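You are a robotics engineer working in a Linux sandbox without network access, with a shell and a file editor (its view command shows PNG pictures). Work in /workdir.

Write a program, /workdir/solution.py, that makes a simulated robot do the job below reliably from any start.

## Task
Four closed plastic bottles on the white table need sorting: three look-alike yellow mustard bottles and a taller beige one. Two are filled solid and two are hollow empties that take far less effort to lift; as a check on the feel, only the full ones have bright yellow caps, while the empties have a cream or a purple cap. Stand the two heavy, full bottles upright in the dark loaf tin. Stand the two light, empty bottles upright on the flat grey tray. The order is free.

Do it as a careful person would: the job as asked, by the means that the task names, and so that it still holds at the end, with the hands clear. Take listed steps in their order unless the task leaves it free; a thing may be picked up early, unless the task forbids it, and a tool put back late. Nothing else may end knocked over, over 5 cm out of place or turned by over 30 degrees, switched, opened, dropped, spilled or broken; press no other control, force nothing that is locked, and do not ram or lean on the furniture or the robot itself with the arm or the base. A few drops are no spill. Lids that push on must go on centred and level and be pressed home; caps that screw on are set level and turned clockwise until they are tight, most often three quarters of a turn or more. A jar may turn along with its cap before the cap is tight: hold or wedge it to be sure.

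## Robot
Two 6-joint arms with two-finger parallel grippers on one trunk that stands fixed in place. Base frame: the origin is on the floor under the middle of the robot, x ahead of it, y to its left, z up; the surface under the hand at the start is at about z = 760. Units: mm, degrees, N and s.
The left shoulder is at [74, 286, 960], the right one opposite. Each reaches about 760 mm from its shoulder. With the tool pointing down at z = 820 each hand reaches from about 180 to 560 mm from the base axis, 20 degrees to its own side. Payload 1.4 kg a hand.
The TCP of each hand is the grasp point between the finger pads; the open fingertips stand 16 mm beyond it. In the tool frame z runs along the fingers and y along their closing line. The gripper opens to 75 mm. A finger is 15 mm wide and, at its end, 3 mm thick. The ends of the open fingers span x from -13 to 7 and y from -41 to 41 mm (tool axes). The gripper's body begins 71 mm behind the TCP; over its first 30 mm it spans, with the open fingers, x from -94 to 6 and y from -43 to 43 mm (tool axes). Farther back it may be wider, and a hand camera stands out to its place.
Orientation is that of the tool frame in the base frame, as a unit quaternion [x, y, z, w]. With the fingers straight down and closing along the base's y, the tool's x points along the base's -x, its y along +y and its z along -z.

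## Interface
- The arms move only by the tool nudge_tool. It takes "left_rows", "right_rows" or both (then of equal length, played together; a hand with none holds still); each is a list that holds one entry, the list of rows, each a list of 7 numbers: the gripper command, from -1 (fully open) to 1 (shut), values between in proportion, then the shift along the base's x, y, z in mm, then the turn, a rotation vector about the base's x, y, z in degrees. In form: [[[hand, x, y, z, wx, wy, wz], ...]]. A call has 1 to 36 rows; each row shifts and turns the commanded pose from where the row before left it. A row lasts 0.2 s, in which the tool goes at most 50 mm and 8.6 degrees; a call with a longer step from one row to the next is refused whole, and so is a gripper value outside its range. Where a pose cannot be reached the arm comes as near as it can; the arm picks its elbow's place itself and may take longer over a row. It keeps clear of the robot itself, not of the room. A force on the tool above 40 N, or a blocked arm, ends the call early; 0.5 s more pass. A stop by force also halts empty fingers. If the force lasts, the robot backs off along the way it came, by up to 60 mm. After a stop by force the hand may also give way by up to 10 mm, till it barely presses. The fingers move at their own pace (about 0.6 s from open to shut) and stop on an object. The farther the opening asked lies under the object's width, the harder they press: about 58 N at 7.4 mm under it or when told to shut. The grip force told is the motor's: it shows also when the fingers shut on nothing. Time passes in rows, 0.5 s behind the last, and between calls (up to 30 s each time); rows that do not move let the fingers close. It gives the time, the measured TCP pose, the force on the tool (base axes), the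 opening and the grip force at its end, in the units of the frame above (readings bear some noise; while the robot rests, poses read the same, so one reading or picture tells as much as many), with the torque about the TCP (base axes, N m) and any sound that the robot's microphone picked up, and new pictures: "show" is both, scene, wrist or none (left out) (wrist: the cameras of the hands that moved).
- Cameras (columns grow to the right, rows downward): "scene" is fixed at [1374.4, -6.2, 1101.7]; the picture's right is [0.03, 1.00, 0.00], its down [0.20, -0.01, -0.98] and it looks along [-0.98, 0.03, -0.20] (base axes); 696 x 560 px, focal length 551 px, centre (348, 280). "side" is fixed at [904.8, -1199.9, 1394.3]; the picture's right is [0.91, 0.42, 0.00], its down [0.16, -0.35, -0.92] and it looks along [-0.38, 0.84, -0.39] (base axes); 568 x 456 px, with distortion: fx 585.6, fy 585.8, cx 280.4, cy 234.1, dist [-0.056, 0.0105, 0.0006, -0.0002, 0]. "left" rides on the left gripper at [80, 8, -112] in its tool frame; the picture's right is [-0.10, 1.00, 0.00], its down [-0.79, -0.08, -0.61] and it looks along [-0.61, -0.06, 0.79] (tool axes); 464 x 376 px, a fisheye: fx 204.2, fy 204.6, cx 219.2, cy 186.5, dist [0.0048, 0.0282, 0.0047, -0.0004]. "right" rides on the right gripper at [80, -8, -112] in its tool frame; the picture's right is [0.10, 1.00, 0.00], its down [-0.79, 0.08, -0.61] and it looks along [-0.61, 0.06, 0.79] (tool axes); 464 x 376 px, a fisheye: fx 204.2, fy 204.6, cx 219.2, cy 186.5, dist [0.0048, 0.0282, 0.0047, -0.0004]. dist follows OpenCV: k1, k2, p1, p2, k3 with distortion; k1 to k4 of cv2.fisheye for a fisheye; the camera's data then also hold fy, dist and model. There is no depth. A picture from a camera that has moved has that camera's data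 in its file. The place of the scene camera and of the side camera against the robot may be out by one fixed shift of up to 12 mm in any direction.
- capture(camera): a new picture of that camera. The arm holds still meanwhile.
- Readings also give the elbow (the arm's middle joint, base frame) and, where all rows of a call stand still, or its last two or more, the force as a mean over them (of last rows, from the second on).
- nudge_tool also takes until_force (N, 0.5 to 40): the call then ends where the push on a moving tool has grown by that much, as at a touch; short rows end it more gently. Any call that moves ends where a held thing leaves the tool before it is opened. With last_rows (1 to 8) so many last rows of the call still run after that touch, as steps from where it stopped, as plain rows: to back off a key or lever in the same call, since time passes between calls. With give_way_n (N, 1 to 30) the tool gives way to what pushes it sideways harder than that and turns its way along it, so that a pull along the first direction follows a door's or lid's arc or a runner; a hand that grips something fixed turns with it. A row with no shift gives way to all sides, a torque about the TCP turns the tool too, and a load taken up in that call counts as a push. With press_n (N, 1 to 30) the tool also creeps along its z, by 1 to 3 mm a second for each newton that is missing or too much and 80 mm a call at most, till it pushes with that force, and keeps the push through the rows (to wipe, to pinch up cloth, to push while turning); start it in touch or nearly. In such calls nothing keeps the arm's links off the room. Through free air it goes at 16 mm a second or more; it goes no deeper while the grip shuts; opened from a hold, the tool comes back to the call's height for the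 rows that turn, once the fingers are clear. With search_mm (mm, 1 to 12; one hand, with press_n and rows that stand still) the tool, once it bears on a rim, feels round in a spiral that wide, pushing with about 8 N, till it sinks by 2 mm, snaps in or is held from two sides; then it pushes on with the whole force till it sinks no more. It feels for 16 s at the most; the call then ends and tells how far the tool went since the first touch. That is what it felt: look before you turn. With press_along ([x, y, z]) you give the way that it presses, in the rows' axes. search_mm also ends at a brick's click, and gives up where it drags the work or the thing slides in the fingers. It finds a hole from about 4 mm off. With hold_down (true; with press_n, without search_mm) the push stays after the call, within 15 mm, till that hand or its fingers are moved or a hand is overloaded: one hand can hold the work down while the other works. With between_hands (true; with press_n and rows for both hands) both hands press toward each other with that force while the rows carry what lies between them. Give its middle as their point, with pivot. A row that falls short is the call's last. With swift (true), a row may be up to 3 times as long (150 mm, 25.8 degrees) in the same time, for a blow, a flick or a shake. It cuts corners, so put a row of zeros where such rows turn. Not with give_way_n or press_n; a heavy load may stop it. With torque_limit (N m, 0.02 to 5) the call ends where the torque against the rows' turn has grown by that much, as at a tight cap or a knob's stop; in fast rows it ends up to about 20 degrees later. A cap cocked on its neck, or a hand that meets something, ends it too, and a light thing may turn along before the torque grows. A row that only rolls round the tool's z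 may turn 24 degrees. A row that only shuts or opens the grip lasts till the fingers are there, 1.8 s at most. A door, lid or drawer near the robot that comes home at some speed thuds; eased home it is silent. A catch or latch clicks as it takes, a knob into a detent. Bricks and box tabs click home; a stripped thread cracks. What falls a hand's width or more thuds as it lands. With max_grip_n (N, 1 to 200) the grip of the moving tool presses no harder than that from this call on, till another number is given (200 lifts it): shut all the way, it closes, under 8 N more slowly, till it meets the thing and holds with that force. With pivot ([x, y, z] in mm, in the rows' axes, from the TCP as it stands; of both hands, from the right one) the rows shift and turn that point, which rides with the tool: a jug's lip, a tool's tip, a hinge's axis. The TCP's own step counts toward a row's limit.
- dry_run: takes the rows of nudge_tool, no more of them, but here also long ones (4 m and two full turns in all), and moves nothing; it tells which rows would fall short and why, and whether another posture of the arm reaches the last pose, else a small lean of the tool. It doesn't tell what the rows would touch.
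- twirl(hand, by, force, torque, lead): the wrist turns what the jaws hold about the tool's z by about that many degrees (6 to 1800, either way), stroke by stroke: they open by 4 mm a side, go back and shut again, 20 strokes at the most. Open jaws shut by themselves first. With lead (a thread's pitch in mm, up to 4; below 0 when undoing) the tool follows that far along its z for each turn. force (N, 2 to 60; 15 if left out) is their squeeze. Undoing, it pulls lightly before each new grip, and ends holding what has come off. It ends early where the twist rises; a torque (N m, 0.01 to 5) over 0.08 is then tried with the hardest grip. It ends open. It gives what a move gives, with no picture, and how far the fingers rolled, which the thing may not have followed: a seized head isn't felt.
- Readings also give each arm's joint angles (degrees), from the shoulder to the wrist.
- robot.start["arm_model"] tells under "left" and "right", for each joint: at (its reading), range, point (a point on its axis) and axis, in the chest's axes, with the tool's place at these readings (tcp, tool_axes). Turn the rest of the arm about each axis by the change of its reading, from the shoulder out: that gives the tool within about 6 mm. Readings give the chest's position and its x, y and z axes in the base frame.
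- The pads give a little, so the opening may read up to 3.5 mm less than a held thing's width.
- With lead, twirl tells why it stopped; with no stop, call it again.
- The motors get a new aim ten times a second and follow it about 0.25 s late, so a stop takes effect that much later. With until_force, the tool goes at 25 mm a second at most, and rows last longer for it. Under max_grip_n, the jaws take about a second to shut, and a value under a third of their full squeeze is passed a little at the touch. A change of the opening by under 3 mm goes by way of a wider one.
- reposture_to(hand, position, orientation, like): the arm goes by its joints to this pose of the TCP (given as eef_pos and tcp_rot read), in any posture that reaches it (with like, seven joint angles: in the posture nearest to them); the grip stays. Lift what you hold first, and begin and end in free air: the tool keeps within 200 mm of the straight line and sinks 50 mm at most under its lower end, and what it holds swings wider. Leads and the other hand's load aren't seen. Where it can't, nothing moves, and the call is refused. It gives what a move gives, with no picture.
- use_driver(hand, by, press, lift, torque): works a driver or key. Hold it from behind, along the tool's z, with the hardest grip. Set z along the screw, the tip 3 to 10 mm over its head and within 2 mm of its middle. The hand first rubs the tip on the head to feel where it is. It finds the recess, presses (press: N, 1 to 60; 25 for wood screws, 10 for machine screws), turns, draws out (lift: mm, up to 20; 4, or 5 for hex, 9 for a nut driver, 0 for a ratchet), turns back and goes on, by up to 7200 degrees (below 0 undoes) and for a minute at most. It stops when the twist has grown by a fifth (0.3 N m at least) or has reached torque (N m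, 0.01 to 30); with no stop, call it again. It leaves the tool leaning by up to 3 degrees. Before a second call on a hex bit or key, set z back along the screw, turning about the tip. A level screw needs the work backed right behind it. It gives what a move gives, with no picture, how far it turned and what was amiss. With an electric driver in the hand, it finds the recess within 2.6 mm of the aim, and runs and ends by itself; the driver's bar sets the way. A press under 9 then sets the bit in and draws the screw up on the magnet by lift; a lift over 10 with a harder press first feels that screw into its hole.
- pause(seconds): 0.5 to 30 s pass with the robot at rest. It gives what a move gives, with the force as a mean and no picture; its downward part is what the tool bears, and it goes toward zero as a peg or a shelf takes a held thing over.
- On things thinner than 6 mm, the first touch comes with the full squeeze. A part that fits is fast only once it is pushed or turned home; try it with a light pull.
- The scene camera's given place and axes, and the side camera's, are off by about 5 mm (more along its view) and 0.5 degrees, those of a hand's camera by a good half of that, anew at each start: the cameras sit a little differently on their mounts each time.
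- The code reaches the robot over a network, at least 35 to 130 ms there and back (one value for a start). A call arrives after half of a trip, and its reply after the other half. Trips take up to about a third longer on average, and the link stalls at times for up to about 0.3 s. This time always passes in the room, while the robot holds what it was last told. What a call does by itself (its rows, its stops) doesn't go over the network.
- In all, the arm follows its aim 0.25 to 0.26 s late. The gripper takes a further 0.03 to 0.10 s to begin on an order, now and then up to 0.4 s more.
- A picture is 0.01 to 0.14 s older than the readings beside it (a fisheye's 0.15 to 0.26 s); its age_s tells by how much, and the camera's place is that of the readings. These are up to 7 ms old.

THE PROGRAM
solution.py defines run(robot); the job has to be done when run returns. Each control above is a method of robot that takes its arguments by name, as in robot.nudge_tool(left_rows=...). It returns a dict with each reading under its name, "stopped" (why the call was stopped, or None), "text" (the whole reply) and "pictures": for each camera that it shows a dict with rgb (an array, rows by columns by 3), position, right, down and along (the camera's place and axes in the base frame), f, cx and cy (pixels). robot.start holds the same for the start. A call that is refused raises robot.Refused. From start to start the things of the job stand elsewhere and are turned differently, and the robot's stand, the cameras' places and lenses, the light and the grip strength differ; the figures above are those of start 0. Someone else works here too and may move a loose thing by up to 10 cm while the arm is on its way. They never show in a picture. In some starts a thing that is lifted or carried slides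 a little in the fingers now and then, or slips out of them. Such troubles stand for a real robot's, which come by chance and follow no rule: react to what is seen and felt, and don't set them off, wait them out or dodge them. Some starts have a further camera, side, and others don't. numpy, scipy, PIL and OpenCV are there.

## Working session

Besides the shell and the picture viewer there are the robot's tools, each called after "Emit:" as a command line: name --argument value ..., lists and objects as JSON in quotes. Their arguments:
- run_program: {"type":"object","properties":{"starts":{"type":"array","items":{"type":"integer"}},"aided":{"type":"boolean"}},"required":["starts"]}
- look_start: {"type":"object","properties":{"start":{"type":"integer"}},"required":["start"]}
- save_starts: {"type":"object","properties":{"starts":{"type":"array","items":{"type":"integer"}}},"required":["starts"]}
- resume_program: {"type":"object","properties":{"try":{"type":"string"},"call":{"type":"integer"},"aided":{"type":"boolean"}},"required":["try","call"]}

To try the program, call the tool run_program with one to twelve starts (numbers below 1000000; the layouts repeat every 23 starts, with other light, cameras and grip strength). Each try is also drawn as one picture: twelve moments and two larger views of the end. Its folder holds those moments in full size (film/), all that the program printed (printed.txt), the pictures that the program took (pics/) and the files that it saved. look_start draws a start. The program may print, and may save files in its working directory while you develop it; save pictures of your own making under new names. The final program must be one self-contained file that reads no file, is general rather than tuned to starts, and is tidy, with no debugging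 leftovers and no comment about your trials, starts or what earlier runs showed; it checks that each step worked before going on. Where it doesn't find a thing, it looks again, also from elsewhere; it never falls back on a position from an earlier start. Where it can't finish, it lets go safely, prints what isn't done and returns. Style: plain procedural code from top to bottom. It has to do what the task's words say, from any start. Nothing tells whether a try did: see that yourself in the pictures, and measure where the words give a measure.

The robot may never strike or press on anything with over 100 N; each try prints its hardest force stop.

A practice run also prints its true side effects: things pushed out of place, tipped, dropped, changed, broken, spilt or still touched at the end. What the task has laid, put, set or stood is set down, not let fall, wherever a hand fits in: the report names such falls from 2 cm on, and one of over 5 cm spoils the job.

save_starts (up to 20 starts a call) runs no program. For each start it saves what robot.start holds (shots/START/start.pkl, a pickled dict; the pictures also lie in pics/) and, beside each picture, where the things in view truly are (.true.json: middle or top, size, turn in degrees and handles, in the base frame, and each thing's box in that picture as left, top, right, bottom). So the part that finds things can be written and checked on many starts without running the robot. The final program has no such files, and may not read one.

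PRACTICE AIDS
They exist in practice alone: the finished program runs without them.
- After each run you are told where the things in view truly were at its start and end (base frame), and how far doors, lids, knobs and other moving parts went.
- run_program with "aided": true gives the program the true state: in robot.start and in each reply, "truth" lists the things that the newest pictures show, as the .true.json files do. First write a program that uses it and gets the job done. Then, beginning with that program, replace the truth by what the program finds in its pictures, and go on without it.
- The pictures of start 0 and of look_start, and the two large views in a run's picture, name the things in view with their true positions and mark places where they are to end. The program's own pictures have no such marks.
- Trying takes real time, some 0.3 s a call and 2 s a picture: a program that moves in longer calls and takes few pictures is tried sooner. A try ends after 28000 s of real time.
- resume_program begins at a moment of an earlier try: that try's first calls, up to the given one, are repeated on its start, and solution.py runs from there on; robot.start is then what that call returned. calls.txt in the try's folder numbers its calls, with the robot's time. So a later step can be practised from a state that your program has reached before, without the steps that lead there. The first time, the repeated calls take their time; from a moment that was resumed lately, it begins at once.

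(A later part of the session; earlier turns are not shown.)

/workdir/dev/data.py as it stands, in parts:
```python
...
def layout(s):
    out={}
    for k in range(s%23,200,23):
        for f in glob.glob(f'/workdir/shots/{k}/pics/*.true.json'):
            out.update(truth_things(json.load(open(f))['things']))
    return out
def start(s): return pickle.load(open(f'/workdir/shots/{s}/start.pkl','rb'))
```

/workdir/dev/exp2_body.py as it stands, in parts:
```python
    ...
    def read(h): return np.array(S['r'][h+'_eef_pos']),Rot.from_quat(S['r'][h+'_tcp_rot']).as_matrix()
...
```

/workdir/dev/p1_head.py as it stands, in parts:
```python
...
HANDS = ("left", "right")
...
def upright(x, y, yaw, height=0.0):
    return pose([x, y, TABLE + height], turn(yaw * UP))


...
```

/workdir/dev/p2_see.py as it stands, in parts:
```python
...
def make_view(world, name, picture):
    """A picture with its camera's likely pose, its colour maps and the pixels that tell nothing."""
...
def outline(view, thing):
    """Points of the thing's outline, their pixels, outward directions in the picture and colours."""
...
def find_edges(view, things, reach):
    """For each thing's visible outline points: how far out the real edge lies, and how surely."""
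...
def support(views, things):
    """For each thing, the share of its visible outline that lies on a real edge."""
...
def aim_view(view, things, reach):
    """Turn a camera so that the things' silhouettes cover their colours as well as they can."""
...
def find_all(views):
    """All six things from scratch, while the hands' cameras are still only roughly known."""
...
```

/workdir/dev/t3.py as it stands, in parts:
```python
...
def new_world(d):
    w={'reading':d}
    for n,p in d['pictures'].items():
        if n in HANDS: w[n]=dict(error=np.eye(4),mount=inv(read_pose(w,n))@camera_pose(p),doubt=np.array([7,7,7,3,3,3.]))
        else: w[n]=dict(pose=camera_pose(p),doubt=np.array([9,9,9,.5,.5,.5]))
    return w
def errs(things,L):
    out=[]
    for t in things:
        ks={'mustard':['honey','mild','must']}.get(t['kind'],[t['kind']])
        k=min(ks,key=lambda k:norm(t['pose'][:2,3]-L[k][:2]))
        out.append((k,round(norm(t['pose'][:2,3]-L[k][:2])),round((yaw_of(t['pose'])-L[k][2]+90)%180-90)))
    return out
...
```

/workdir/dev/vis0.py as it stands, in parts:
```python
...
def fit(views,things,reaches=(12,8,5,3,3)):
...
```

```bash
cd /workdir; ls; ls dev; cat dev/p1_head.py
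```

```text
crops.py
dev
pics
runs
sheet.py
shots
solution.py
start0
tab.py
view
col.py
data.py
exp1_body.py
exp2_body.py
kin.py
p1_head.py
p2_see.py
shape.py
t1.py
t2.py
t3.py
tips.py
tips2.py
vis0.py
"""Sort four bottles: the full ones into the loaf tin, the empty ones onto the tray.

The bottles, the tin and the tray are known shapes. Their outlines are fitted to the pictures of
all cameras together with the cameras' own places, which also tells where each hand truly is.
A bottle is taken by its cap, weighed, carried and set down, with a new look before every step.
Poses are 4 x 4 matrices in the base frame; lengths are in mm, angles in degrees, forces in N.
"""
import cv2
import numpy as np
from numpy.linalg import inv, norm
from scipy.spatial.distance import cdist
from scipy.spatial.transform import Rotation

TABLE = 760.0
FLOOR = 4.0  # height of the tin's and the tray's floor over the table
UP = np.array([0.0, 0.0, 1.0])
HANDS = ("left", "right")
SIDE = {"left": 1, "right": -1}
KINDS = ("tray", "tin", "tall", "mustard", "mustard", "mustard")
FULL_WEIGHT, EMPTY_WEIGHT = 4.4, 0.5
OPEN, SHUT = -1.0, 1.0


# ---------------------------------------------------------------- poses

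def turn(vector):
    return Rotation.from_rotvec(vector, degrees=True).as_matrix()


def pose(position, rotation):
    T = np.zeros(np.broadcast_shapes(np.shape(position)[:-1], np.shape(rotation)[:-2]) + (4, 4))
    T[..., :3, :3], T[..., :3, 3], T[..., 3, 3] = rotation, position, 1
    return T


def upright(x, y, yaw, height=0.0):
    return pose([x, y, TABLE + height], turn(yaw * UP))


def moved(T, step):
    """T shifted by step[:3] and turned about its own origin by step[3:], both in base axes."""
    return pose(T[..., :3, 3] + step[..., :3], turn(step[..., 3:]) @ T[..., :3, :3])


def step_between(A, B):
    rotation = Rotation.from_matrix(B[:3, :3] @ A[:3, :3].T)
    return np.r_[B[:3, 3] - A[:3, 3], rotation.as_rotvec(degrees=True)]


def raised(T, height):
    return pose(T[..., :3, 3] + height * UP, T[..., :3, :3])


def to_base(T, points):
    return points @ np.swapaxes(T[..., :3, :3], -1, -2) + T[..., None, :3, 3]


def to_local(T, points):
    return (points - T[:3, 3]) @ T[:3, :3]


def yaw_of(T):
    return np.degrees(np.arctan2(T[1, 0], T[0, 0]))


def tilt_of(T):
    return np.degrees(np.arccos(np.clip(T[2, 2], -1, 1)))


def leaning(heading, lean):
    """Rotation of a tool whose fingers lean from straight down toward the heading."""
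    return turn(heading * UP) @ turn([0, 180 - lean, 0])


def ramp(x, zero, one):
    return np.clip((x - zero) / (one - zero), 0, 1)


# ---------------------------------------------------------------- shapes

def ovals(colour, *rings):
    return [(z, a, b, 0.76 * a, 0.76 * b, colour) for z, a, b in rings]


def discs(colour, *rings):
    return [(z, r, r, r, r, colour) for z, r in rings]


def oblongs(colour, *rings):
    return [(z, a, b, r, r, colour) for z, a, b, r in rings]


# A shape is a stack of rings: height, half length, half width, the corner's two radii, colour.
RINGS = {
    "mustard": ovals("yellow", (0, 41, 23.6), (4, 44.2, 26.2), (14, 45, 26.2), (35, 44, 25.5),
                     (55, 41.4, 24.3), (70, 41, 24), (88, 43.3, 25.5), (108, 45, 26.4),
                     (125, 42.3, 25.3), (136, 36.4, 22.1), (144, 25.6, 18.1))
    + discs("cap", (150, 17), (151, 18.7), (163.5, 18.7), (164.5, 13), (170, 11.3), (186, 4.5)),
    "tall": ovals("beige", (0, 44, 26.5), (5, 48.7, 29.7), (40, 48.8, 29.6), (80, 49.2, 30.1),
                  (115, 49.1, 30.5), (130, 46.1, 28.5), (160, 35.8, 22.7), (190, 26, 17.2))
    + discs("beige", (218, 16)) + discs("purple", (223, 16.4), (224, 19), (246, 19)),
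    "tin": oblongs("dark", (0, 103, 43, 9), (5, 108, 48, 11), (35, 112.5, 52.3, 11),
                   (66, 117, 57, 11), (67, 124.5, 65, 17), (70, 125, 65, 17), (70, 116, 56, 11),
                   (35, 110, 50, 11), (FLOOR, 103, 43, 9)),
    "tray": oblongs("grey", (0, 166, 122, 38), (18, 178, 133, 48), (21, 180, 135, 50),
                    (22, 173, 128, 45), (FLOOR, 162, 117, 38)),
}
# For keeping clear, each is a few blocks: half length, half width, corner radius, bottom, top.
BLOCKS = {
    "mustard": [(45, 26.5, 21, 0, 140), (19, 19, 19, 140, 186)],
    "tall": [(49.5, 30.5, 24, 0, 150), (38, 25, 21, 150, 200), (21, 19, 19, 200, 246)],
    "tin": [(125, 65, 15, 0, 70)],
    "tray": [(180, 135, 45, 0, 22)],
}
HOLLOW = {"tin": (104, 44, 9), "tray": (162, 117, 38)}
GRIP_HEIGHT = {"mustard": 151.5, "tall": 222.0}


def build_mesh(rings):
    n = 7 if rings[0][1] > 80 else 0
    edge = np.linspace(0, 1, n + 1, endpoint=False)[1:]
    along, across = np.r_[np.ones(n + 7), edge[::-1]], np.r_[edge, np.ones(n + 7)]
    angle = np.radians(np.r_[np.zeros(n), np.linspace(0, 90, 7), np.full(n, 90)])
    points = []
    for z, a, b, ra, rb, _ in rings:
        x = along * (a - ra + 0.05) + ra * np.cos(angle)
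        y = across * (b - rb + 0.05) + rb * np.sin(angle)
        x, y = np.r_[x, -x[::-1]], np.r_[y, y[::-1]]
        points.append(np.c_[np.r_[x, -x], np.r_[y, -y], np.full(2 * len(x), z)])
    V = np.array([points[0] * [0.001, 0.001, 1]] + points + [points[-1] * [0.001, 0.001, 1]])
    W = np.roll(V, -1, 1)
    normals = np.cross(W[1:] - V[:-1], V[1:] - W[:-1])
    return {"points": V, "next": W, "normals": normals / norm(normals, axis=2, keepdims=True),
            "middles": (V[:-1] + V[1:] + W[:-1] + W[1:]) / 4,
            "colours": np.array([ring[5] for ring in rings[:1] + rings])}


MESHES = {kind: build_mesh(rings) for kind, rings in RINGS.items()}


def outside_oblong(points, a, b, radius):
    x, y = np.abs(points[..., 0]) - a + radius, np.abs(points[..., 1]) - b + radius
    return np.hypot(np.maximum(x, 0), np.maximum(y, 0)) + np.minimum(np.maximum(x, y), 0) - radius


def distance_to(things, points):
    """Distance of each point from the nearest of the things; below zero inside."""
    nearest = np.full(points.shape[:-1], 500.0)
    for thing in things:
        p = to_local(thing["pose"], points)
        for a, b, radius, bottom, top in BLOCKS[thing["kind"]]:
            side = outside_oblong(p, a, b, radius)
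            end = np.maximum(bottom - p[..., 2], p[..., 2] - top)
            gap = np.hypot(np.maximum(side, 0), np.maximum(end, 0))
            nearest = np.minimum(nearest, gap + np.minimum(np.maximum(side, end), 0))
    return nearest


# ---------------------------------------------------------------- the arms

UPPER_ARM, FOREARM, WRIST_LINK, ELBOW_OFFSET = 264.0, 252.2, 73.4, 13.8
WRIST = np.array([-44.0, 0.0, -167.0])  # where the last two joints' axes cross, in the tool frame
FINGERTIP = np.array([7.0, 39.5, 16.0])
STIFFNESS = np.array([80, 80, 80, 11, 11, 11]) * 1000.0  # N mm per radian
JOINT_LOW, JOINT_HIGH = np.array([-120, -45, 22, -85, -85, -118]), np.array([120, 115, 165, 88, 85, 118])
# Balls that cover the gripper and its camera, and one open finger: x, y, z, radius.
BODY_BALLS = np.array([[-20, 0, -85, 28], [-68, 0, -85, 28], [-44, 0, -125, 38], [-44, 0, -167, 45],
                       [35, 0, -112, 18], [80, 0, -112, 24]], float)
FINGER_BALLS = np.array([[-3, 40, 5, 12], [-16, 46, -24, 22], [-20, 52, -60, 26], [-62, 52, -62, 28]], float)


def solve_arm(hand, T):
    """Joint angles, a point on each joint's axis and the axes, for tool poses T."""
    fingers = T[..., :3, 2]
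    wrist = T[..., :3, 3] + T[..., :3, :3] @ WRIST
    foot = np.array([60.0, 300.0 * SIDE[hand], 960.0])
    out = (wrist - foot) * [1, 1, 0]
    out /= norm(out, axis=-1, keepdims=True)
    across = np.cross(UP, out)

    def in_plane(angle):
        return np.sin(angle)[..., None] * out + np.cos(angle)[..., None] * UP

    slope = np.arctan2((fingers * out).sum(-1), fingers[..., 2]) % (2 * np.pi)
    shoulder, knuckle = foot + 20 * out, wrist - WRIST_LINK * in_plane(slope)
    span = knuckle - shoulder
    cosine = ((span ** 2).sum(-1) - UPPER_ARM ** 2 - FOREARM ** 2) / (2 * UPPER_ARM * FOREARM)
    bend = np.arccos(np.clip(cosine, -1, 1))
    lift = (np.arctan2((span * out).sum(-1), span[..., 2])
            - np.arctan2(FOREARM * np.sin(bend), UPPER_ARM + FOREARM * np.cos(bend)))
    elbow = bend + np.radians(ELBOW_OFFSET) - 3 * np.maximum(cosine - 1, 0)
    swivel = np.cross(across, in_plane(slope))
    roll = np.arctan2((np.cross(swivel, T[..., :3, 0]) * fingers).sum(-1), (swivel * T[..., :3, 0]).sum(-1))
    angles = np.stack([np.arctan2(out[..., 1], out[..., 0]), lift, elbow, slope - lift - elbow,
                       np.arcsin(np.clip((fingers * across).sum(-1), -1, 1)), roll], -1)
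    points = np.stack([foot + 0 * out, shoulder, shoulder + UPPER_ARM * in_plane(lift), knuckle, wrist, wrist], -2)
    return np.degrees(angles), points, np.stack([UP + 0 * out, across, across, across, swivel, fingers], -2)


def arm_balls(hand, T, opening):
    """Middles and radii of balls that cover the arm at tool poses T."""
    _, points, axes = solve_arm(hand, T)
    finger = FINGER_BALLS - [0, (75 - opening) / 2, 0, 0]
    gripper = np.r_[BODY_BALLS, finger, finger * [1, -1, 1, 1]]
    part = np.array([[0.25], [0.5], [0.75], [1.0]])
    links = [points[..., None, i, :] * (1 - part) + points[..., None, i + 1, :] * part for i in (1, 2)]
    motor = points[..., None, 4, :] - 40 * axes[..., None, 4, :]
    middles = np.concatenate([to_base(T, gripper[:, :3]), motor] + links, -2)
    return middles, np.r_[gripper[:, 3], 38, np.full(8, 44)]


def sag(hand, T, weight):
    """The step by which a weight in the fingers bends the soft arm."""
    _, points, axes = solve_arm(hand, T)
    swing = np.cross(axes, T[:3, 3] - points)
    give = -weight * swing[:, 2] / STIFFNESS
    return np.r_[give @ swing, np.degrees(give @ axes)]


def read_pose(world, hand):
    reading = world["reading"]
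    return pose(reading[hand + "_eef_pos"], Rotation.from_quat(reading[hand + "_tcp_rot"]).as_matrix())


def true_pose(world, hand):
    return read_pose(world, hand) @ world[hand]["error"]
```

```bash
cd /workdir; cat dev/p2_see.py; cat dev/t3.py; cat dev/data.py
```

```text
# ---------------------------------------------------------------- pictures

def project(view, points):
    picture = view["picture"]
    x, y, z = np.moveaxis(to_local(view["pose"], points), -1, 0)
    k = picture.get("dist", np.zeros(5))
    if picture.get("model") == "fisheye":
        r = np.hypot(x, y) + 1e-9
        angle = np.minimum(np.arctan2(r, z), 1.6)
        scale = angle * np.polyval([k[3], k[2], k[1], k[0], 1], angle ** 2) / r
    else:
        z = np.maximum(z, 30)
        scale = np.polyval([k[4], k[1], k[0], 1], np.minimum((x * x + y * y) / z ** 2, 1.5)) / z
    return np.stack([picture["cx"] + picture["f"] * scale * x,
                     picture["cy"] + picture.get("fy", picture["f"]) * scale * y], -1)


def pixel_at(image, spots):
    columns = np.clip(np.rint(spots[..., 0]), 0, image.shape[1] - 1).astype(int)
    return image[np.clip(np.rint(spots[..., 1]), 0, image.shape[0] - 1).astype(int), columns]


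def blend_at(image, spots):
    return cv2.remap(image, spots.astype(np.float32), None, cv2.INTER_LINEAR, borderMode=cv2.BORDER_REPLICATE)


def camera_pose(picture):
    axes = np.array([picture["right"], picture["down"], picture["along"]]).T
    return pose(picture["position"], Rotation.from_matrix(axes).as_matrix())


def colour_maps(image):
    """For each colour, how well each pixel matches it; the table is (1, 1, 1) in the image."""
    red, green, blue = cv2.split(cv2.GaussianBlur(image, (0, 0), 0.6))
    green, blue = green / (red + 0.01), blue / (red + 0.01)
    yellow = ramp(blue, 0.56, 0.42) * ramp(green, 0.66, 0.73) * ramp(red, 0.15, 0.25)
    pale = ramp(blue, 0.92, 0.85) * ramp(blue, 0.42, 0.54) * ramp(green, 0.78, 0.84) * ramp(red, 0.35, 0.48)
    purple = ramp(green, 0.86, 0.76) * ramp(blue - green, 0, 0.08)
    plain = ramp(blue, 0.72, 0.82) * ramp(green, 0.84, 0.91)
    with_labels = np.zeros(red.shape, np.uint8)
    borders = cv2.findContours((yellow > 0.5).astype(np.uint8), cv2.RETR_EXTERNAL, cv2.CHAIN_APPROX_SIMPLE)[0]
    cv2.drawContours(with_labels, borders, -1, 1, -1)
    maps = {"yellow": yellow, "cap": np.minimum(yellow + pale, 1), "beige": np.minimum(pale + purple, 1),
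            "purple": purple, "dark": plain * ramp(red, 0.62, 0.5), "grey": plain * ramp(red, 0.82, 0.72)}
    maps["mustard"] = np.maximum(yellow, with_labels)
    maps["tall"] = maps["beige"] * (1 - maps["mustard"])
    maps["tin"] = maps["dark"] * ramp(blue, 0.8, 0.88)
    maps["tray"] = maps["grey"] * ramp(red, 0.42, 0.52) * ramp(blue, 0.88, 0.96)
    return maps


def make_view(world, name, picture):
    """A picture with its camera's likely pose, its colour maps and the pixels that tell nothing."""
    view = {"name": name, "picture": picture, "doubt": world[name]["doubt"]}
    if name in HANDS:
        view["read"] = read_pose(world, name)
        view["pose"] = true_pose(world, name) @ world[name]["mount"]
    else:
        view["pose"] = world[name]["pose"]
    view["guess"] = view["pose"]
    rgb = picture["rgb"].astype(np.float32)
    height, width = rgb.shape[:2]
    blind = np.ones((height, width), np.uint8)
    blind[2:-2, 2:-2] = 0
    if picture.get("model") == "fisheye":
        rows, columns = np.mgrid[:height, :width]
        blind[np.hypot(columns - width / 2, rows - height / 2) > width / 2 - 6] = 1
    if "white" not in world[name]:
        spots = project(view, np.mgrid[350:900:15, -450:600:15, TABLE:TABLE + 1].reshape(3, -1).T)
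        cloth = pixel_at(rgb, spots[pixel_at(blind, spots) == 0])
        world[name]["white"] = np.median(cloth[cloth.min(1) >= np.percentile(cloth.min(1), 70)], 0)
    view["image"] = rgb / world[name]["white"]
    view["maps"] = colour_maps(view["image"])
    arms = np.zeros_like(blind)
    for hand in HANDS:
        middles, radii = arm_balls(hand, true_pose(world, hand), world["reading"][hand + "_opening"])
        ahead = to_local(view["pose"], middles)
        for spot, radius, place in zip(project(view, middles), radii, ahead):
            if norm(place) > radius + 35 and place[2] > 0:
                size = 1.15 * picture["f"] * (radius + 4) / norm(place)
                cv2.circle(arms, tuple(int(v) for v in spot), int(size), 1, -1)
    view["blind"] = blind | cv2.dilate(arms & (view["maps"]["dark"] > 0.5), np.ones((5, 5), np.uint8))
    return view


def facing(view, thing):
    """Which faces of the thing's mesh look toward the camera, and how far off they are."""
    mesh = MESHES[thing["kind"]]
    rays = to_local(thing["pose"], view["pose"][:3, 3]) - mesh["middles"]
    return (rays * mesh["normals"]).sum(2) > 0, norm(rays, axis=2)


def render(view, things):
    """For each pixel, the index of the thing that it shows (-1 for none) and its distance."""
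    corners, depths, owners = [np.zeros((1, 4, 2))], [[1e5]], [[-1]]
    for index, thing in enumerate(things):
        front, depth = facing(view, thing)
        if thing["kind"] in HOLLOW:
            depth[-1] += 300
        a = project(view, to_base(thing["pose"], MESHES[thing["kind"]]["points"]))
        b = np.roll(a, -1, 1)
        corners.append(np.stack([a[:-1], b[:-1], b[1:], a[1:]], 2)[front])
        depths.append(depth[front])
        owners.append(np.full(front.sum(), index))
    corners = np.rint(np.clip(np.concatenate(corners), -2000, 2000) * 8).astype(np.int32)
    depths, owners = np.concatenate(depths), np.concatenate(owners)
    faces = np.zeros(view["blind"].shape, np.int32)
    for face in np.argsort(-depths)[1:]:
        cv2.fillConvexPoly(faces, corners[face], int(face), cv2.LINE_8, 3)
    return owners[faces], depths[faces]


def outline(view, thing):
    """Points of the thing's outline, their pixels, outward directions in the picture and colours."""
    mesh, T = MESHES[thing["kind"]], thing["pose"]
    V, N = mesh["points"], mesh["normals"]
    front, _ = facing(view, thing)
    k, j = np.nonzero(front != np.roll(front, 1, 1))
    m, n = np.nonzero(front[1:] != front[:-1])
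    starts = to_base(T, np.r_[V[k, j], V[m + 1, n]])
    ends = to_base(T, np.r_[V[k + 1, j], mesh["next"][m + 1, n]])
    normals = np.r_[N[k, j] + N[k, j - 1], N[m, n] + N[m + 1, n]] @ T[:3, :3].T
    lengths = norm(project(view, starts) - project(view, ends), axis=1) + 1e-6
    run = np.cumsum(np.r_[0, lengths])
    marks = np.arange(0.001, run[-1], max(3.0, run[-1] / 400))
    i = np.searchsorted(run, marks) - 1
    points = starts[i] + ((marks - run[i]) / lengths[i])[:, None] * (ends - starts)[i]
    spots = project(view, points)
    tangents = project(view, points + 0.01 * (ends - starts)[i]) - spots
    outward = tangents[:, ::-1] * [1, -1] / (norm(tangents, axis=1, keepdims=True) + 1e-12)
    outward *= np.sign(((project(view, points + normals[i]) - spots) * outward).sum(1))[:, None]
    return points, spots, outward, mesh["colours"][np.r_[k, m + front[m + 1, n]][i]]


def find_edges(view, things, reach):
    """For each thing's visible outline points: how far out the real edge lies, and how surely."""
    owner, depth = render(view, things)
    kinds = np.array([thing["kind"] for thing in things] + [""])
    found = []
    for index, thing in enumerate(things):
        points, spots, outward, colours = outline(view, thing)
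        beyond = spots + 2 * outward
        seen = ((pixel_at(owner, spots - outward) == index) & (kinds[pixel_at(owner, beyond)] != thing["kind"])
                & (pixel_at(depth, beyond) > norm(points - view["pose"][:3, 3], axis=1))
                & (pixel_at(view["blind"], spots) == 0))
        if not seen.any():
            continue
        points, spots, outward, colours = points[seen], spots[seen], outward[seen], colours[seen]
        steps = np.arange(-reach - 2, reach + 3)
        lines = spots[:, None] + steps[:, None] * outward[:, None]
        match = np.zeros(lines.shape[:2])
        for colour in np.unique(colours):
            match[colours == colour] = blend_at(view["maps"][colour], lines[colours == colour])
        rgb = blend_at(view["image"], lines)
        slope = norm(rgb[:, 2:] - rgb[:, :-2], axis=2)
        before, here, after = slope[:, :-2], slope[:, 1:-1], slope[:, 2:]
        sure = (np.clip(match[:, :-4] - match[:, 4:], 0, 1) * (here >= before) * (here >= after)
                * (pixel_at(view["blind"], lines[:, 2:-2]) == 0))
        best = np.arange(len(points)), (sure * np.sqrt(here) * np.exp(-0.7 * (steps[2:-2] / reach) ** 2)).argmax(1)
        fine = 0.5 * (before - after) / np.minimum(before - 2 * here + after, -1e-6)
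        found.append((index, points, spots, outward, steps[best[1] + 2] + np.clip(fine[best], -0.5, 0.5),
                      sure[best] * ramp(here[best], 0.03, 0.15)))
    return found


def fit(views, things, reaches=(12, 8, 5, 3, 3)):
    """Move things and cameras, each within its doubt of its guess, till outlines meet edges."""
    items = things + views
    stiffness = np.concatenate([1 / np.square(item["doubt"]) for item in items])
    for reach in reaches:
        rows, offsets, weights = [np.zeros((0, len(stiffness)))], [[]], [[]]
        for number, view in enumerate(views):
            for index, points, spots, outward, offset, weight in find_edges(view, things, reach):
                pull = np.stack([((project(view, points + 0.1 * axis) - spots) * outward).sum(1) * 10
                                 for axis in np.eye(3)], 1)
                row = np.zeros((len(points), len(stiffness)))
                for i, sign in ((index, 1), (len(things) + number, -1)):
                    lever = points - items[i]["pose"][:3, 3]
                    row[:, 6 * i:6 * i + 6] = sign * np.c_[pull, np.radians(np.cross(lever, pull))]
                rows.append(row)
                offsets.append(offset)
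                weights.append(weight)
        J, offsets, weights = np.concatenate(rows), np.concatenate(offsets), np.concatenate(weights)
        strain = np.concatenate([step_between(item["guess"], item["pose"]) for item in items])
        change = np.zeros(len(stiffness))
        for scale in reach / np.array([1, 2, 3, 4]):
            trust = 0.5 * weights / (1 + ((offsets - J @ change) / scale) ** 2) ** 2
            normal = (J.T * trust) @ J + np.diag(stiffness)
            change = np.linalg.solve(normal, J.T @ (trust * offsets) - stiffness * strain)
        for item, step in zip(items, change.reshape(-1, 6)):
            item["pose"] = moved(item["pose"], step)
    for item, spread in zip(items, np.sqrt(np.diag(inv(normal))).reshape(-1, 6)):
        item["spread"] = spread


def support(views, things):
    """For each thing, the share of its visible outline that lies on a real edge."""
    hits, counts = np.zeros(len(things)), np.full(len(things), 10.0)
    for view in views:
        for index, _, _, _, offset, weight in find_edges(view, things, 3):
            hits[index] += ((weight > 0.2) & (np.abs(offset) < 1.5)).sum()
            counts[index] += len(offset)
    return hits / counts


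def aim_view(view, things, reach):
    """Turn a camera so that the things' silhouettes cover their colours as well as they can."""
    owner, _ = render(view, things)
    overlap = 0
    for kind in set(thing["kind"] for thing in things):
        shape = np.isin(owner, [i for i, thing in enumerate(things) if thing["kind"] == kind]).astype(np.float32)
        evidence = np.pad((view["maps"][kind] - 0.3) * (view["blind"] == 0), reach).astype(np.float32)
        overlap += cv2.matchTemplate(evidence, shape - cv2.GaussianBlur(shape, (0, 0), 6), cv2.TM_CCORR)
    shift = np.arange(-reach, reach + 1)
    right, down = np.array(cv2.minMaxLoc(overlap - 0.02 * (shift ** 2 + shift[:, None] ** 2))[3]) - reach
    view["pose"] = view["pose"] @ pose([0, 0, 0], turn(np.degrees([down, -right, 0]) / view["picture"]["f"]))


# ---------------------------------------------------------------- finding things

CELL = 8
LEVELS = np.array([7, 18, 32, 46, 62, 85, 108, 130, 150, 175, 200, 232])
GRID = np.mgrid[130:1000:CELL, -760:860:CELL].transpose(1, 2, 0).astype(float)
# How far a pose may differ from its guess: three shifts, three turns.
UNKNOWN = np.array([60, 60, 0.05, 0.05, 0.05, 40])
RESTING = np.array([3, 3, 0.05, 0.05, 0.05, 3])
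LOOSE = np.array([8, 8, 8, 6, 6, 6])


def build_stamps(kind):
    """Each way that a thing may stand: its pose at the origin and the cells that it fills."""
    rings = np.array([ring[:5] for ring in RINGS[kind]], float)
    rings = rings[:rings[:, 0].argmax() + 1]
    half = int((max(rings[-1, 0], np.hypot(*rings[:, 1:3].max(0))) + CELL) / CELL)
    cells = np.mgrid[-half:half + 1, -half:half + 1].transpose(1, 2, 0) * CELL
    points = np.stack([np.dstack([cells, np.full(cells.shape[:2], TABLE + z)]) for z in LEVELS])
    stamps = []
    for T in [upright(0, 0, yaw) for yaw in range(0, 180, 10)]:
        p = to_local(T, points)
        a, b, radius = (np.interp(p[..., 2], rings[:, 0], rings[:, i]) for i in (1, 2, 4))
        filled = ramp(outside_oblong(p, a, b, radius), 4, -4) * (p[..., 2] >= 0) * (p[..., 2] <= rings[-1, 0])
        stamps.append((T, (filled / filled.sum()).astype(np.float32)))
    return stamps


STAMPS = {kind: build_stamps(kind) for kind in RINGS}


def search(views, kind, others):
    """The best pose for a thing of this kind beside the others, by the colours of its cells."""
    stamps = STAMPS[kind]
    levels = np.nonzero(sum(stamp for _, stamp in stamps).any((1, 2)))[0]
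    points = np.stack([np.dstack([GRID, np.full(GRID.shape[:2], TABLE + z)]) for z in LEVELS[levels]])
    votes = np.zeros(points.shape[:3], np.float32)
    kinds = np.array([other["kind"] for other in others] + [""])
    for view in views:
        maps = view["maps"]
        vote = 2 * maps[kind] - 1 + np.maximum(np.maximum(maps["mustard"], maps["tall"]) - maps[kind], 0)
        owner, depth = render(view, others)
        spots = project(view, points)
        hidden = pixel_at(depth, spots) < norm(points - view["pose"][:3, 3], axis=-1) - 10
        votes += pixel_at(vote * (view["blind"] == 0) * (kinds[owner] != kind), spots) * ~hidden
    votes[distance_to([other for other in others if other["kind"] not in HOLLOW], points) < 0] = -2
    best, found = -np.inf, None
    for T, stamp in stamps:
        score = sum(cv2.filter2D(layer, -1, stamp[level], borderType=cv2.BORDER_CONSTANT)
                    for layer, level in zip(votes, levels))
        cell = np.unravel_index(score.argmax(), score.shape)
        if score[cell] > best:
            best, found = score[cell], moved(T, np.r_[GRID[cell], 0, 0, 0, 0])
    return found


def relocate(views, things, thing):
    thing["pose"] = thing["guess"] = search(views, thing["kind"], [t for t in things if t is not thing])
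    thing["doubt"] = UNKNOWN


def find_all(views):
    """All six things from scratch, while the hands' cameras are still only roughly known."""
    things = []
    for kind in KINDS:
        things.append({"kind": kind})
        relocate(views, things, things[-1])
        if len(things) >= 3:
            for view in views:
                if view["name"] in HANDS:
                    aim_view(view, things, 30)
            fit(views, things, (12, 8, 5))
    for _ in range(3):
        fit(views, things)
        doubtful = [things[i] for i in np.nonzero(support(views, things) < 0.6)[0]]
        if not doubtful:
            break
        for thing in doubtful:
            relocate(views, things, thing)
    return things


import os
os.environ['OMP_NUM_THREADS']='1';os.environ['OPENBLAS_NUM_THREADS']='1'
exec(open('p1_head.py').read()+open('p2_see.py').read())
from data import *
import time,sys
cv2.setNumThreads(1)
def new_world(d):
    w={'reading':d}
    for n,p in d['pictures'].items():
        if n in HANDS: w[n]=dict(error=np.eye(4),mount=inv(read_pose(w,n))@camera_pose(p),doubt=np.array([7,7,7,3,3,3.]))
        else: w[n]=dict(pose=camera_pose(p),doubt=np.array([9,9,9,.5,.5,.5]))
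    return w
def errs(things,L):
    out=[]
    for t in things:
        ks={'mustard':['honey','mild','must']}.get(t['kind'],[t['kind']])
        k=min(ks,key=lambda k:norm(t['pose'][:2,3]-L[k][:2]))
        out.append((k,round(norm(t['pose'][:2,3]-L[k][:2])),round((yaw_of(t['pose'])-L[k][2]+90)%180-90)))
    return out
def one(s):
    d=start(s);w=new_world(d);t0=time.time()
    views=[make_view(w,n,p) for n,p in d['pictures'].items() if n!='side' or len(sys.argv)<2]
    T=find_all(views);e=errs(T,layout(s))
    bad=len({k for k,_,_ in e})<6 or any(a>20 or abs(b)>8 for _,a,b in e)
    return f"{s} {'BAD' if bad else 'ok '} {e if bad else [a for _,a,_ in e]} {support(views,T).round(2)} {time.time()-t0:.1f}"
if __name__=='__main__':
    from multiprocessing import Pool
    for r in Pool(2).imap(one,range(46)): print(r)
import pickle,json,glob,os,numpy as np
def truth_things(lst):
    out={}
    for t in lst:
        n=t['name']
        if 'cap' in n: continue
        c=t.get('centre',t.get('top'))
        key={'cleanser bottle':'tall','honey mustard bottle':'honey','mild mustard bottle':'mild','mustard bottle':'must','loaf tin':'tin','object tray':'tray'}.get(n,n)
        out[key]=(c[0],c[1],t['yaw'])
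    return out
def layout(s):
    out={}
    for k in range(s%23,200,23):
        for f in glob.glob(f'/workdir/shots/{k}/pics/*.true.json'):
            out.update(truth_things(json.load(open(f))['things']))
    return out
def start(s): return pickle.load(open(f'/workdir/shots/{s}/start.pkl','rb'))
```

```bash
cd /workdir/dev; cat > draw.py <<'EOF'
from PIL import Image
def draw(view, things, reach=3, scale=2):
    im=cv2.resize(view['picture']['rgb'],None,fx=scale,fy=scale,interpolation=cv2.INTER_CUBIC).copy()
    for t in things:
        _,sp,_,_=outline(view,t)
        for p in sp: cv2.circle(im,tuple(int(round((v+0.5)*scale-0.5)) for v in p),0,(0,0,255),-1)
    for index,points,spots,outward,offset,weight in find_edges(view,things,reach):
        for p,o,d,w in zip(spots,outward,offset,weight):
            cv2.circle(im,tuple(int(round((v+0.5)*scale-0.5)) for v in p),1,(0,255,0) if w>0.2 and abs(d)<1.5 else (255,0,0),-1)
    return im
def sheet(ims,name,cols=2):
    h=max(i.shape[0] for i in ims);w=max(i.shape[1] for i in ims)
    rows=(len(ims)+cols-1)//cols
    S=np.zeros((h*rows,w*cols,3),np.uint8)
    for k,i in enumerate(ims): S[k//cols*h:k//cols*h+i.shape[0],k%cols*w:k%cols*w+i.shape[1]]=i
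    Image.fromarray(S).save('/workdir/view/'+name)
EOF
cat > t4.py <<'EOF'
exec(open('t3.py').read().split("def one")[0]+open('draw.py').read())
s=int(sys.argv[1])
d=start(s);w=new_world(d)
views=[make_view(w,n,p) for n,p in d['pictures'].items()]
T=find_all(views);print(errs(T,layout(s)),support(views,T).round(2))
sheet([draw(v,T,scale=1.5) for v in views],'a.png')
EOF
python3 t4.py 0
```

```text
[('tray', 5, -3), ('tin', 0, 0), ('tall', 3, 0), ('honey', 2, -1), ('mild', 2, 1), ('must', 2, 1)] [0.37 0.74 0.82 0.82 0.78 0.84]
```

View /workdir/view/a.png

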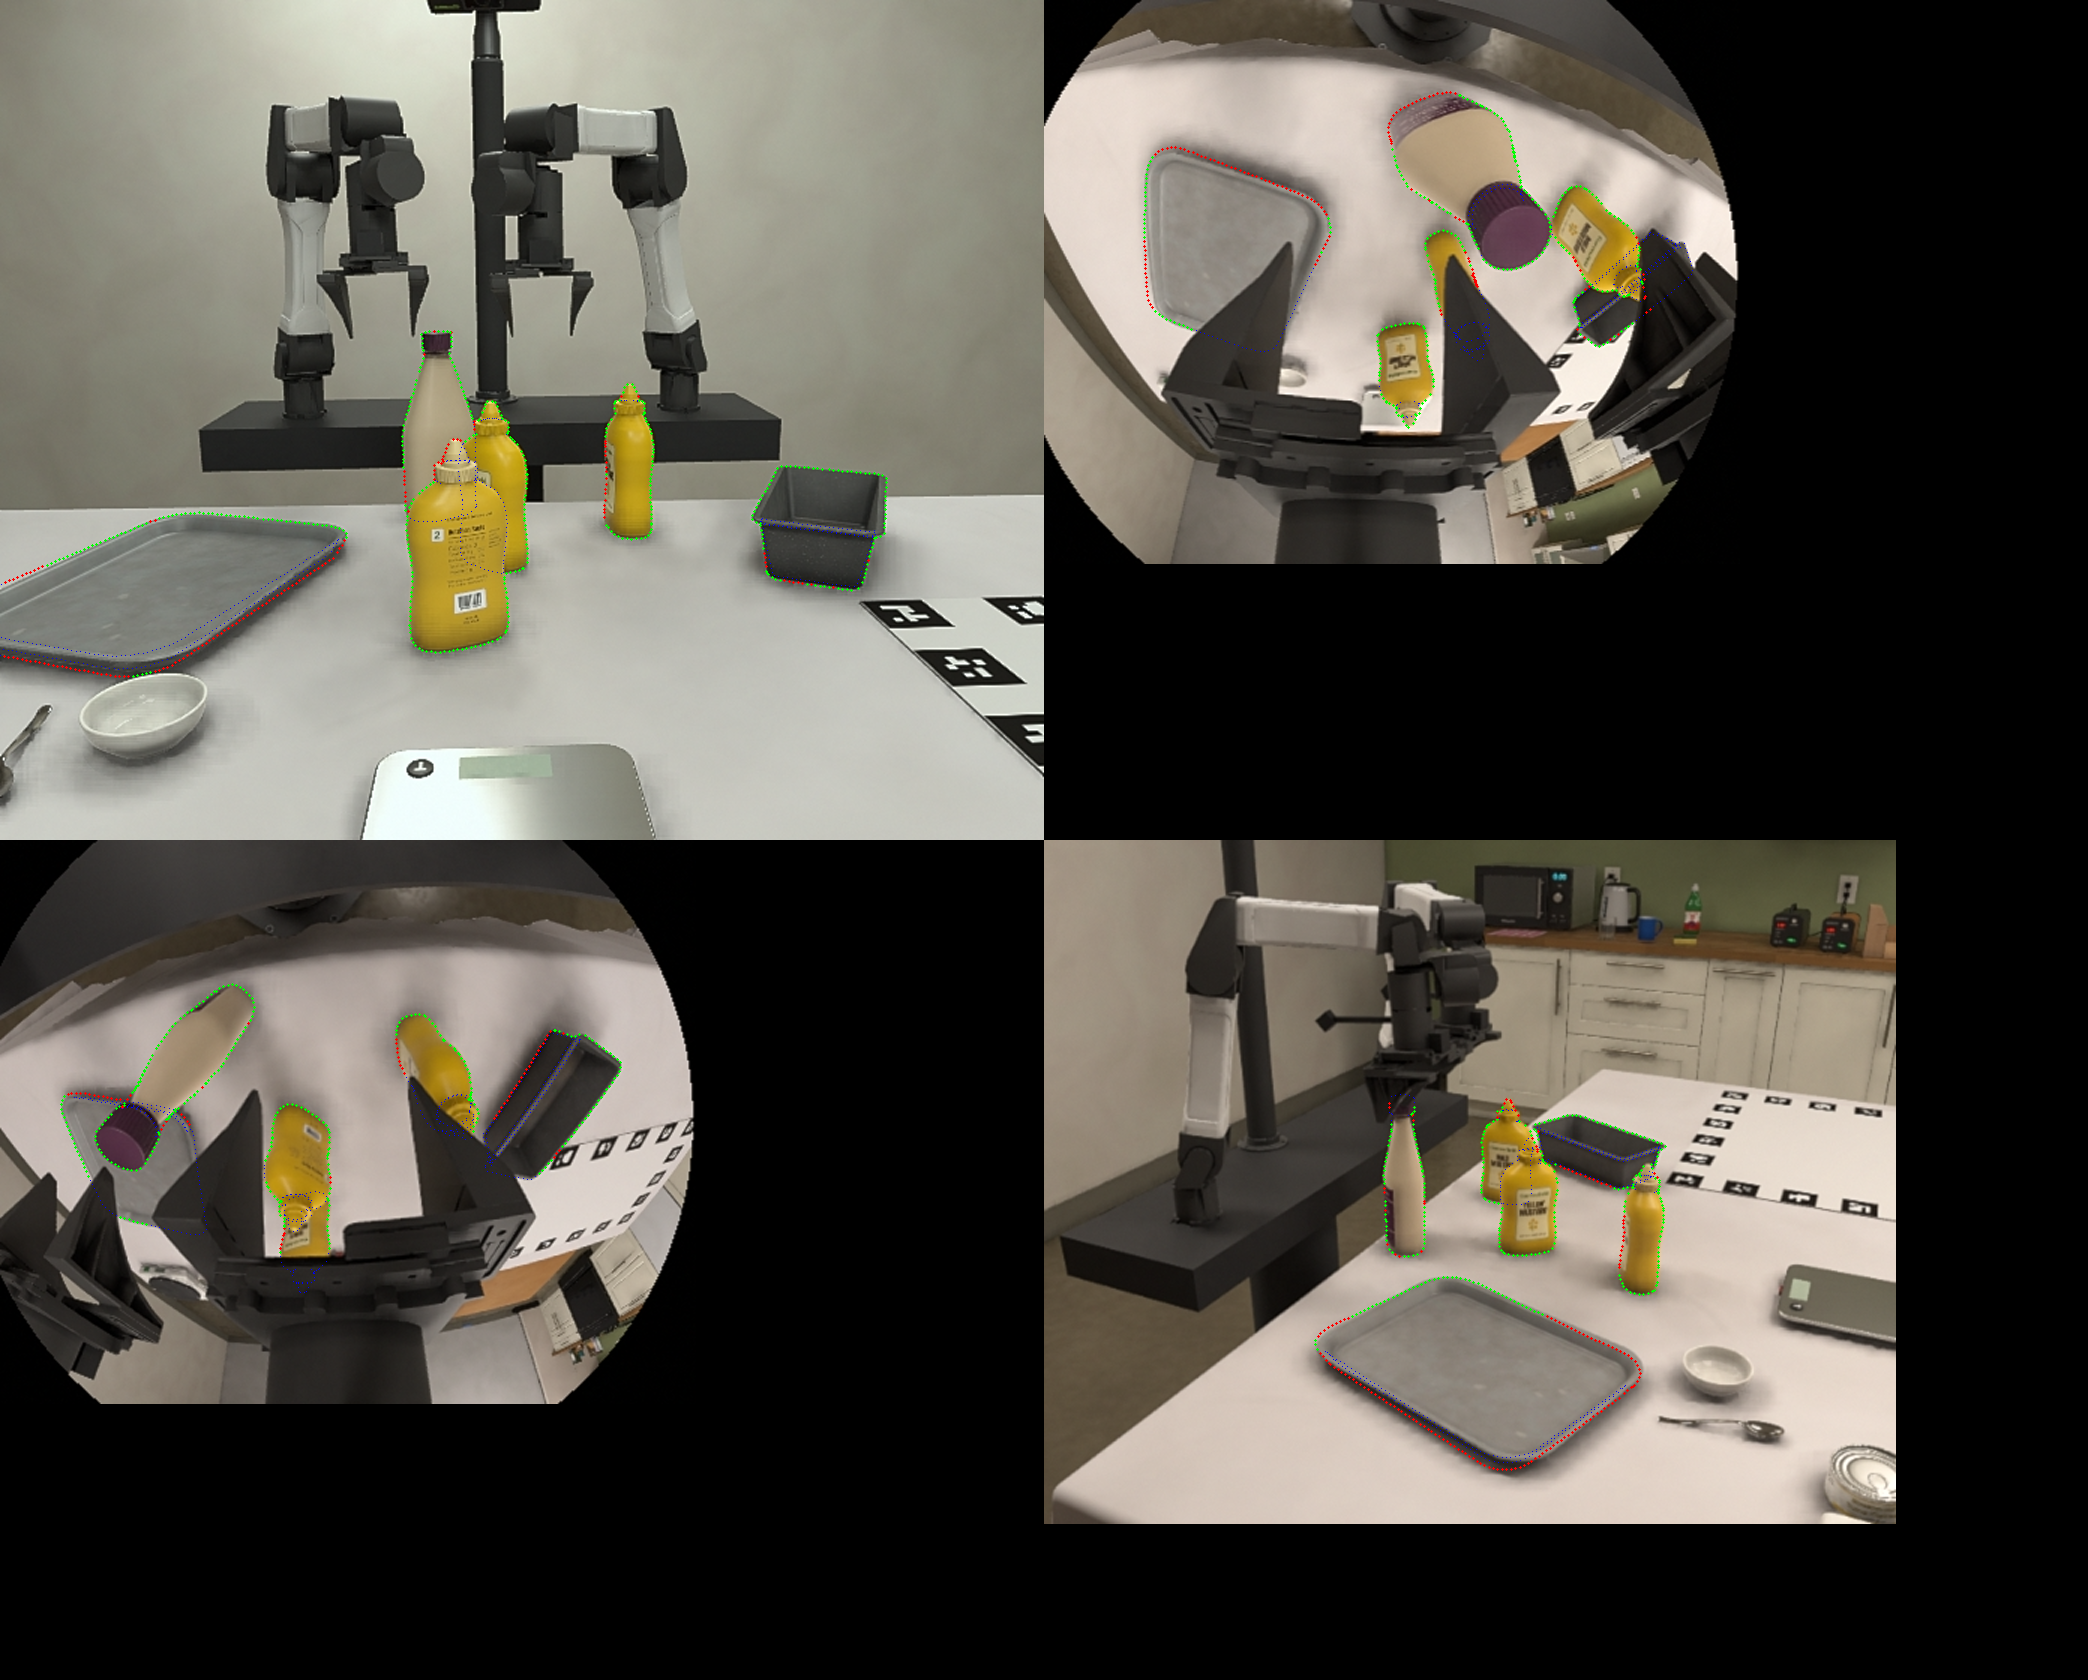

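```bash
cd /workdir/dev; grep -n "tray" vis0.py | head -20; cat > t5.py <<'EOF'
exec(open('t3.py').read().split("def one")[0]+open('draw.py').read())
ims=[]
for s in [0,3,7]:
    d=start(s);w=new_world(d);L=layout(s)
    views=[make_view(w,n,p) for n,p in d['pictures'].items()]
    T=[dict(kind={'honey':'mustard','mild':'mustard','must':'mustard'}.get(k,k),pose=upright(*L[k]),guess=upright(*L[k]),doubt=np.full(6,.02)) for k in ['tray','tin','tall','honey','mild','must']]
    for v in views:
        if v['name'] in HANDS: aim_view(v,T,30)
    fit(views,T); fit(views,T)
    for v in views:
        if v['name'] in ('scene','side','right'):
            sp=outline(v,T[0])[1]; x0,y0=np.maximum(sp.min(0)-10,0).astype(int);x1,y1=(sp.max(0)+10).astype(int)
            sc=640/max(x1-x0,1.3*(y1-y0))
            im=cv2.resize(v['picture']['rgb'],None,fx=sc,fy=sc,interpolation=cv2.INTER_CUBIC).copy()
            for p in sp: cv2.circle(im,tuple(int(round((q+0.5)*sc-0.5)) for q in p),1,(255,0,0),-1)
            ims.append(im[int(y0*sc):int(y1*sc),int(x0*sc):int(x1*sc)])
sheet(ims,'a.png',3)
EOF
python3 t5.py
```

```text
15: 'tray':[box(0,166,122,38,'grey'),box(18,178,133,48,'grey'),box(21,180,135,50,'grey'),box(22,173,128,45,'grey'),box(4,162,117,38,'grey')],
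88:        if t['kind'] in('tin','tray'): d[-1]+=300
154:BODY=dict(mustard='yellow',tall='beige',tin='dark',tray='grey')
157:    for kind in('mustard','tall','tin','tray'):
169:KIND=dict(tall='tall',honey='mustard',mild='mustard',must='mustard',tin='tin',tray='tray')
```

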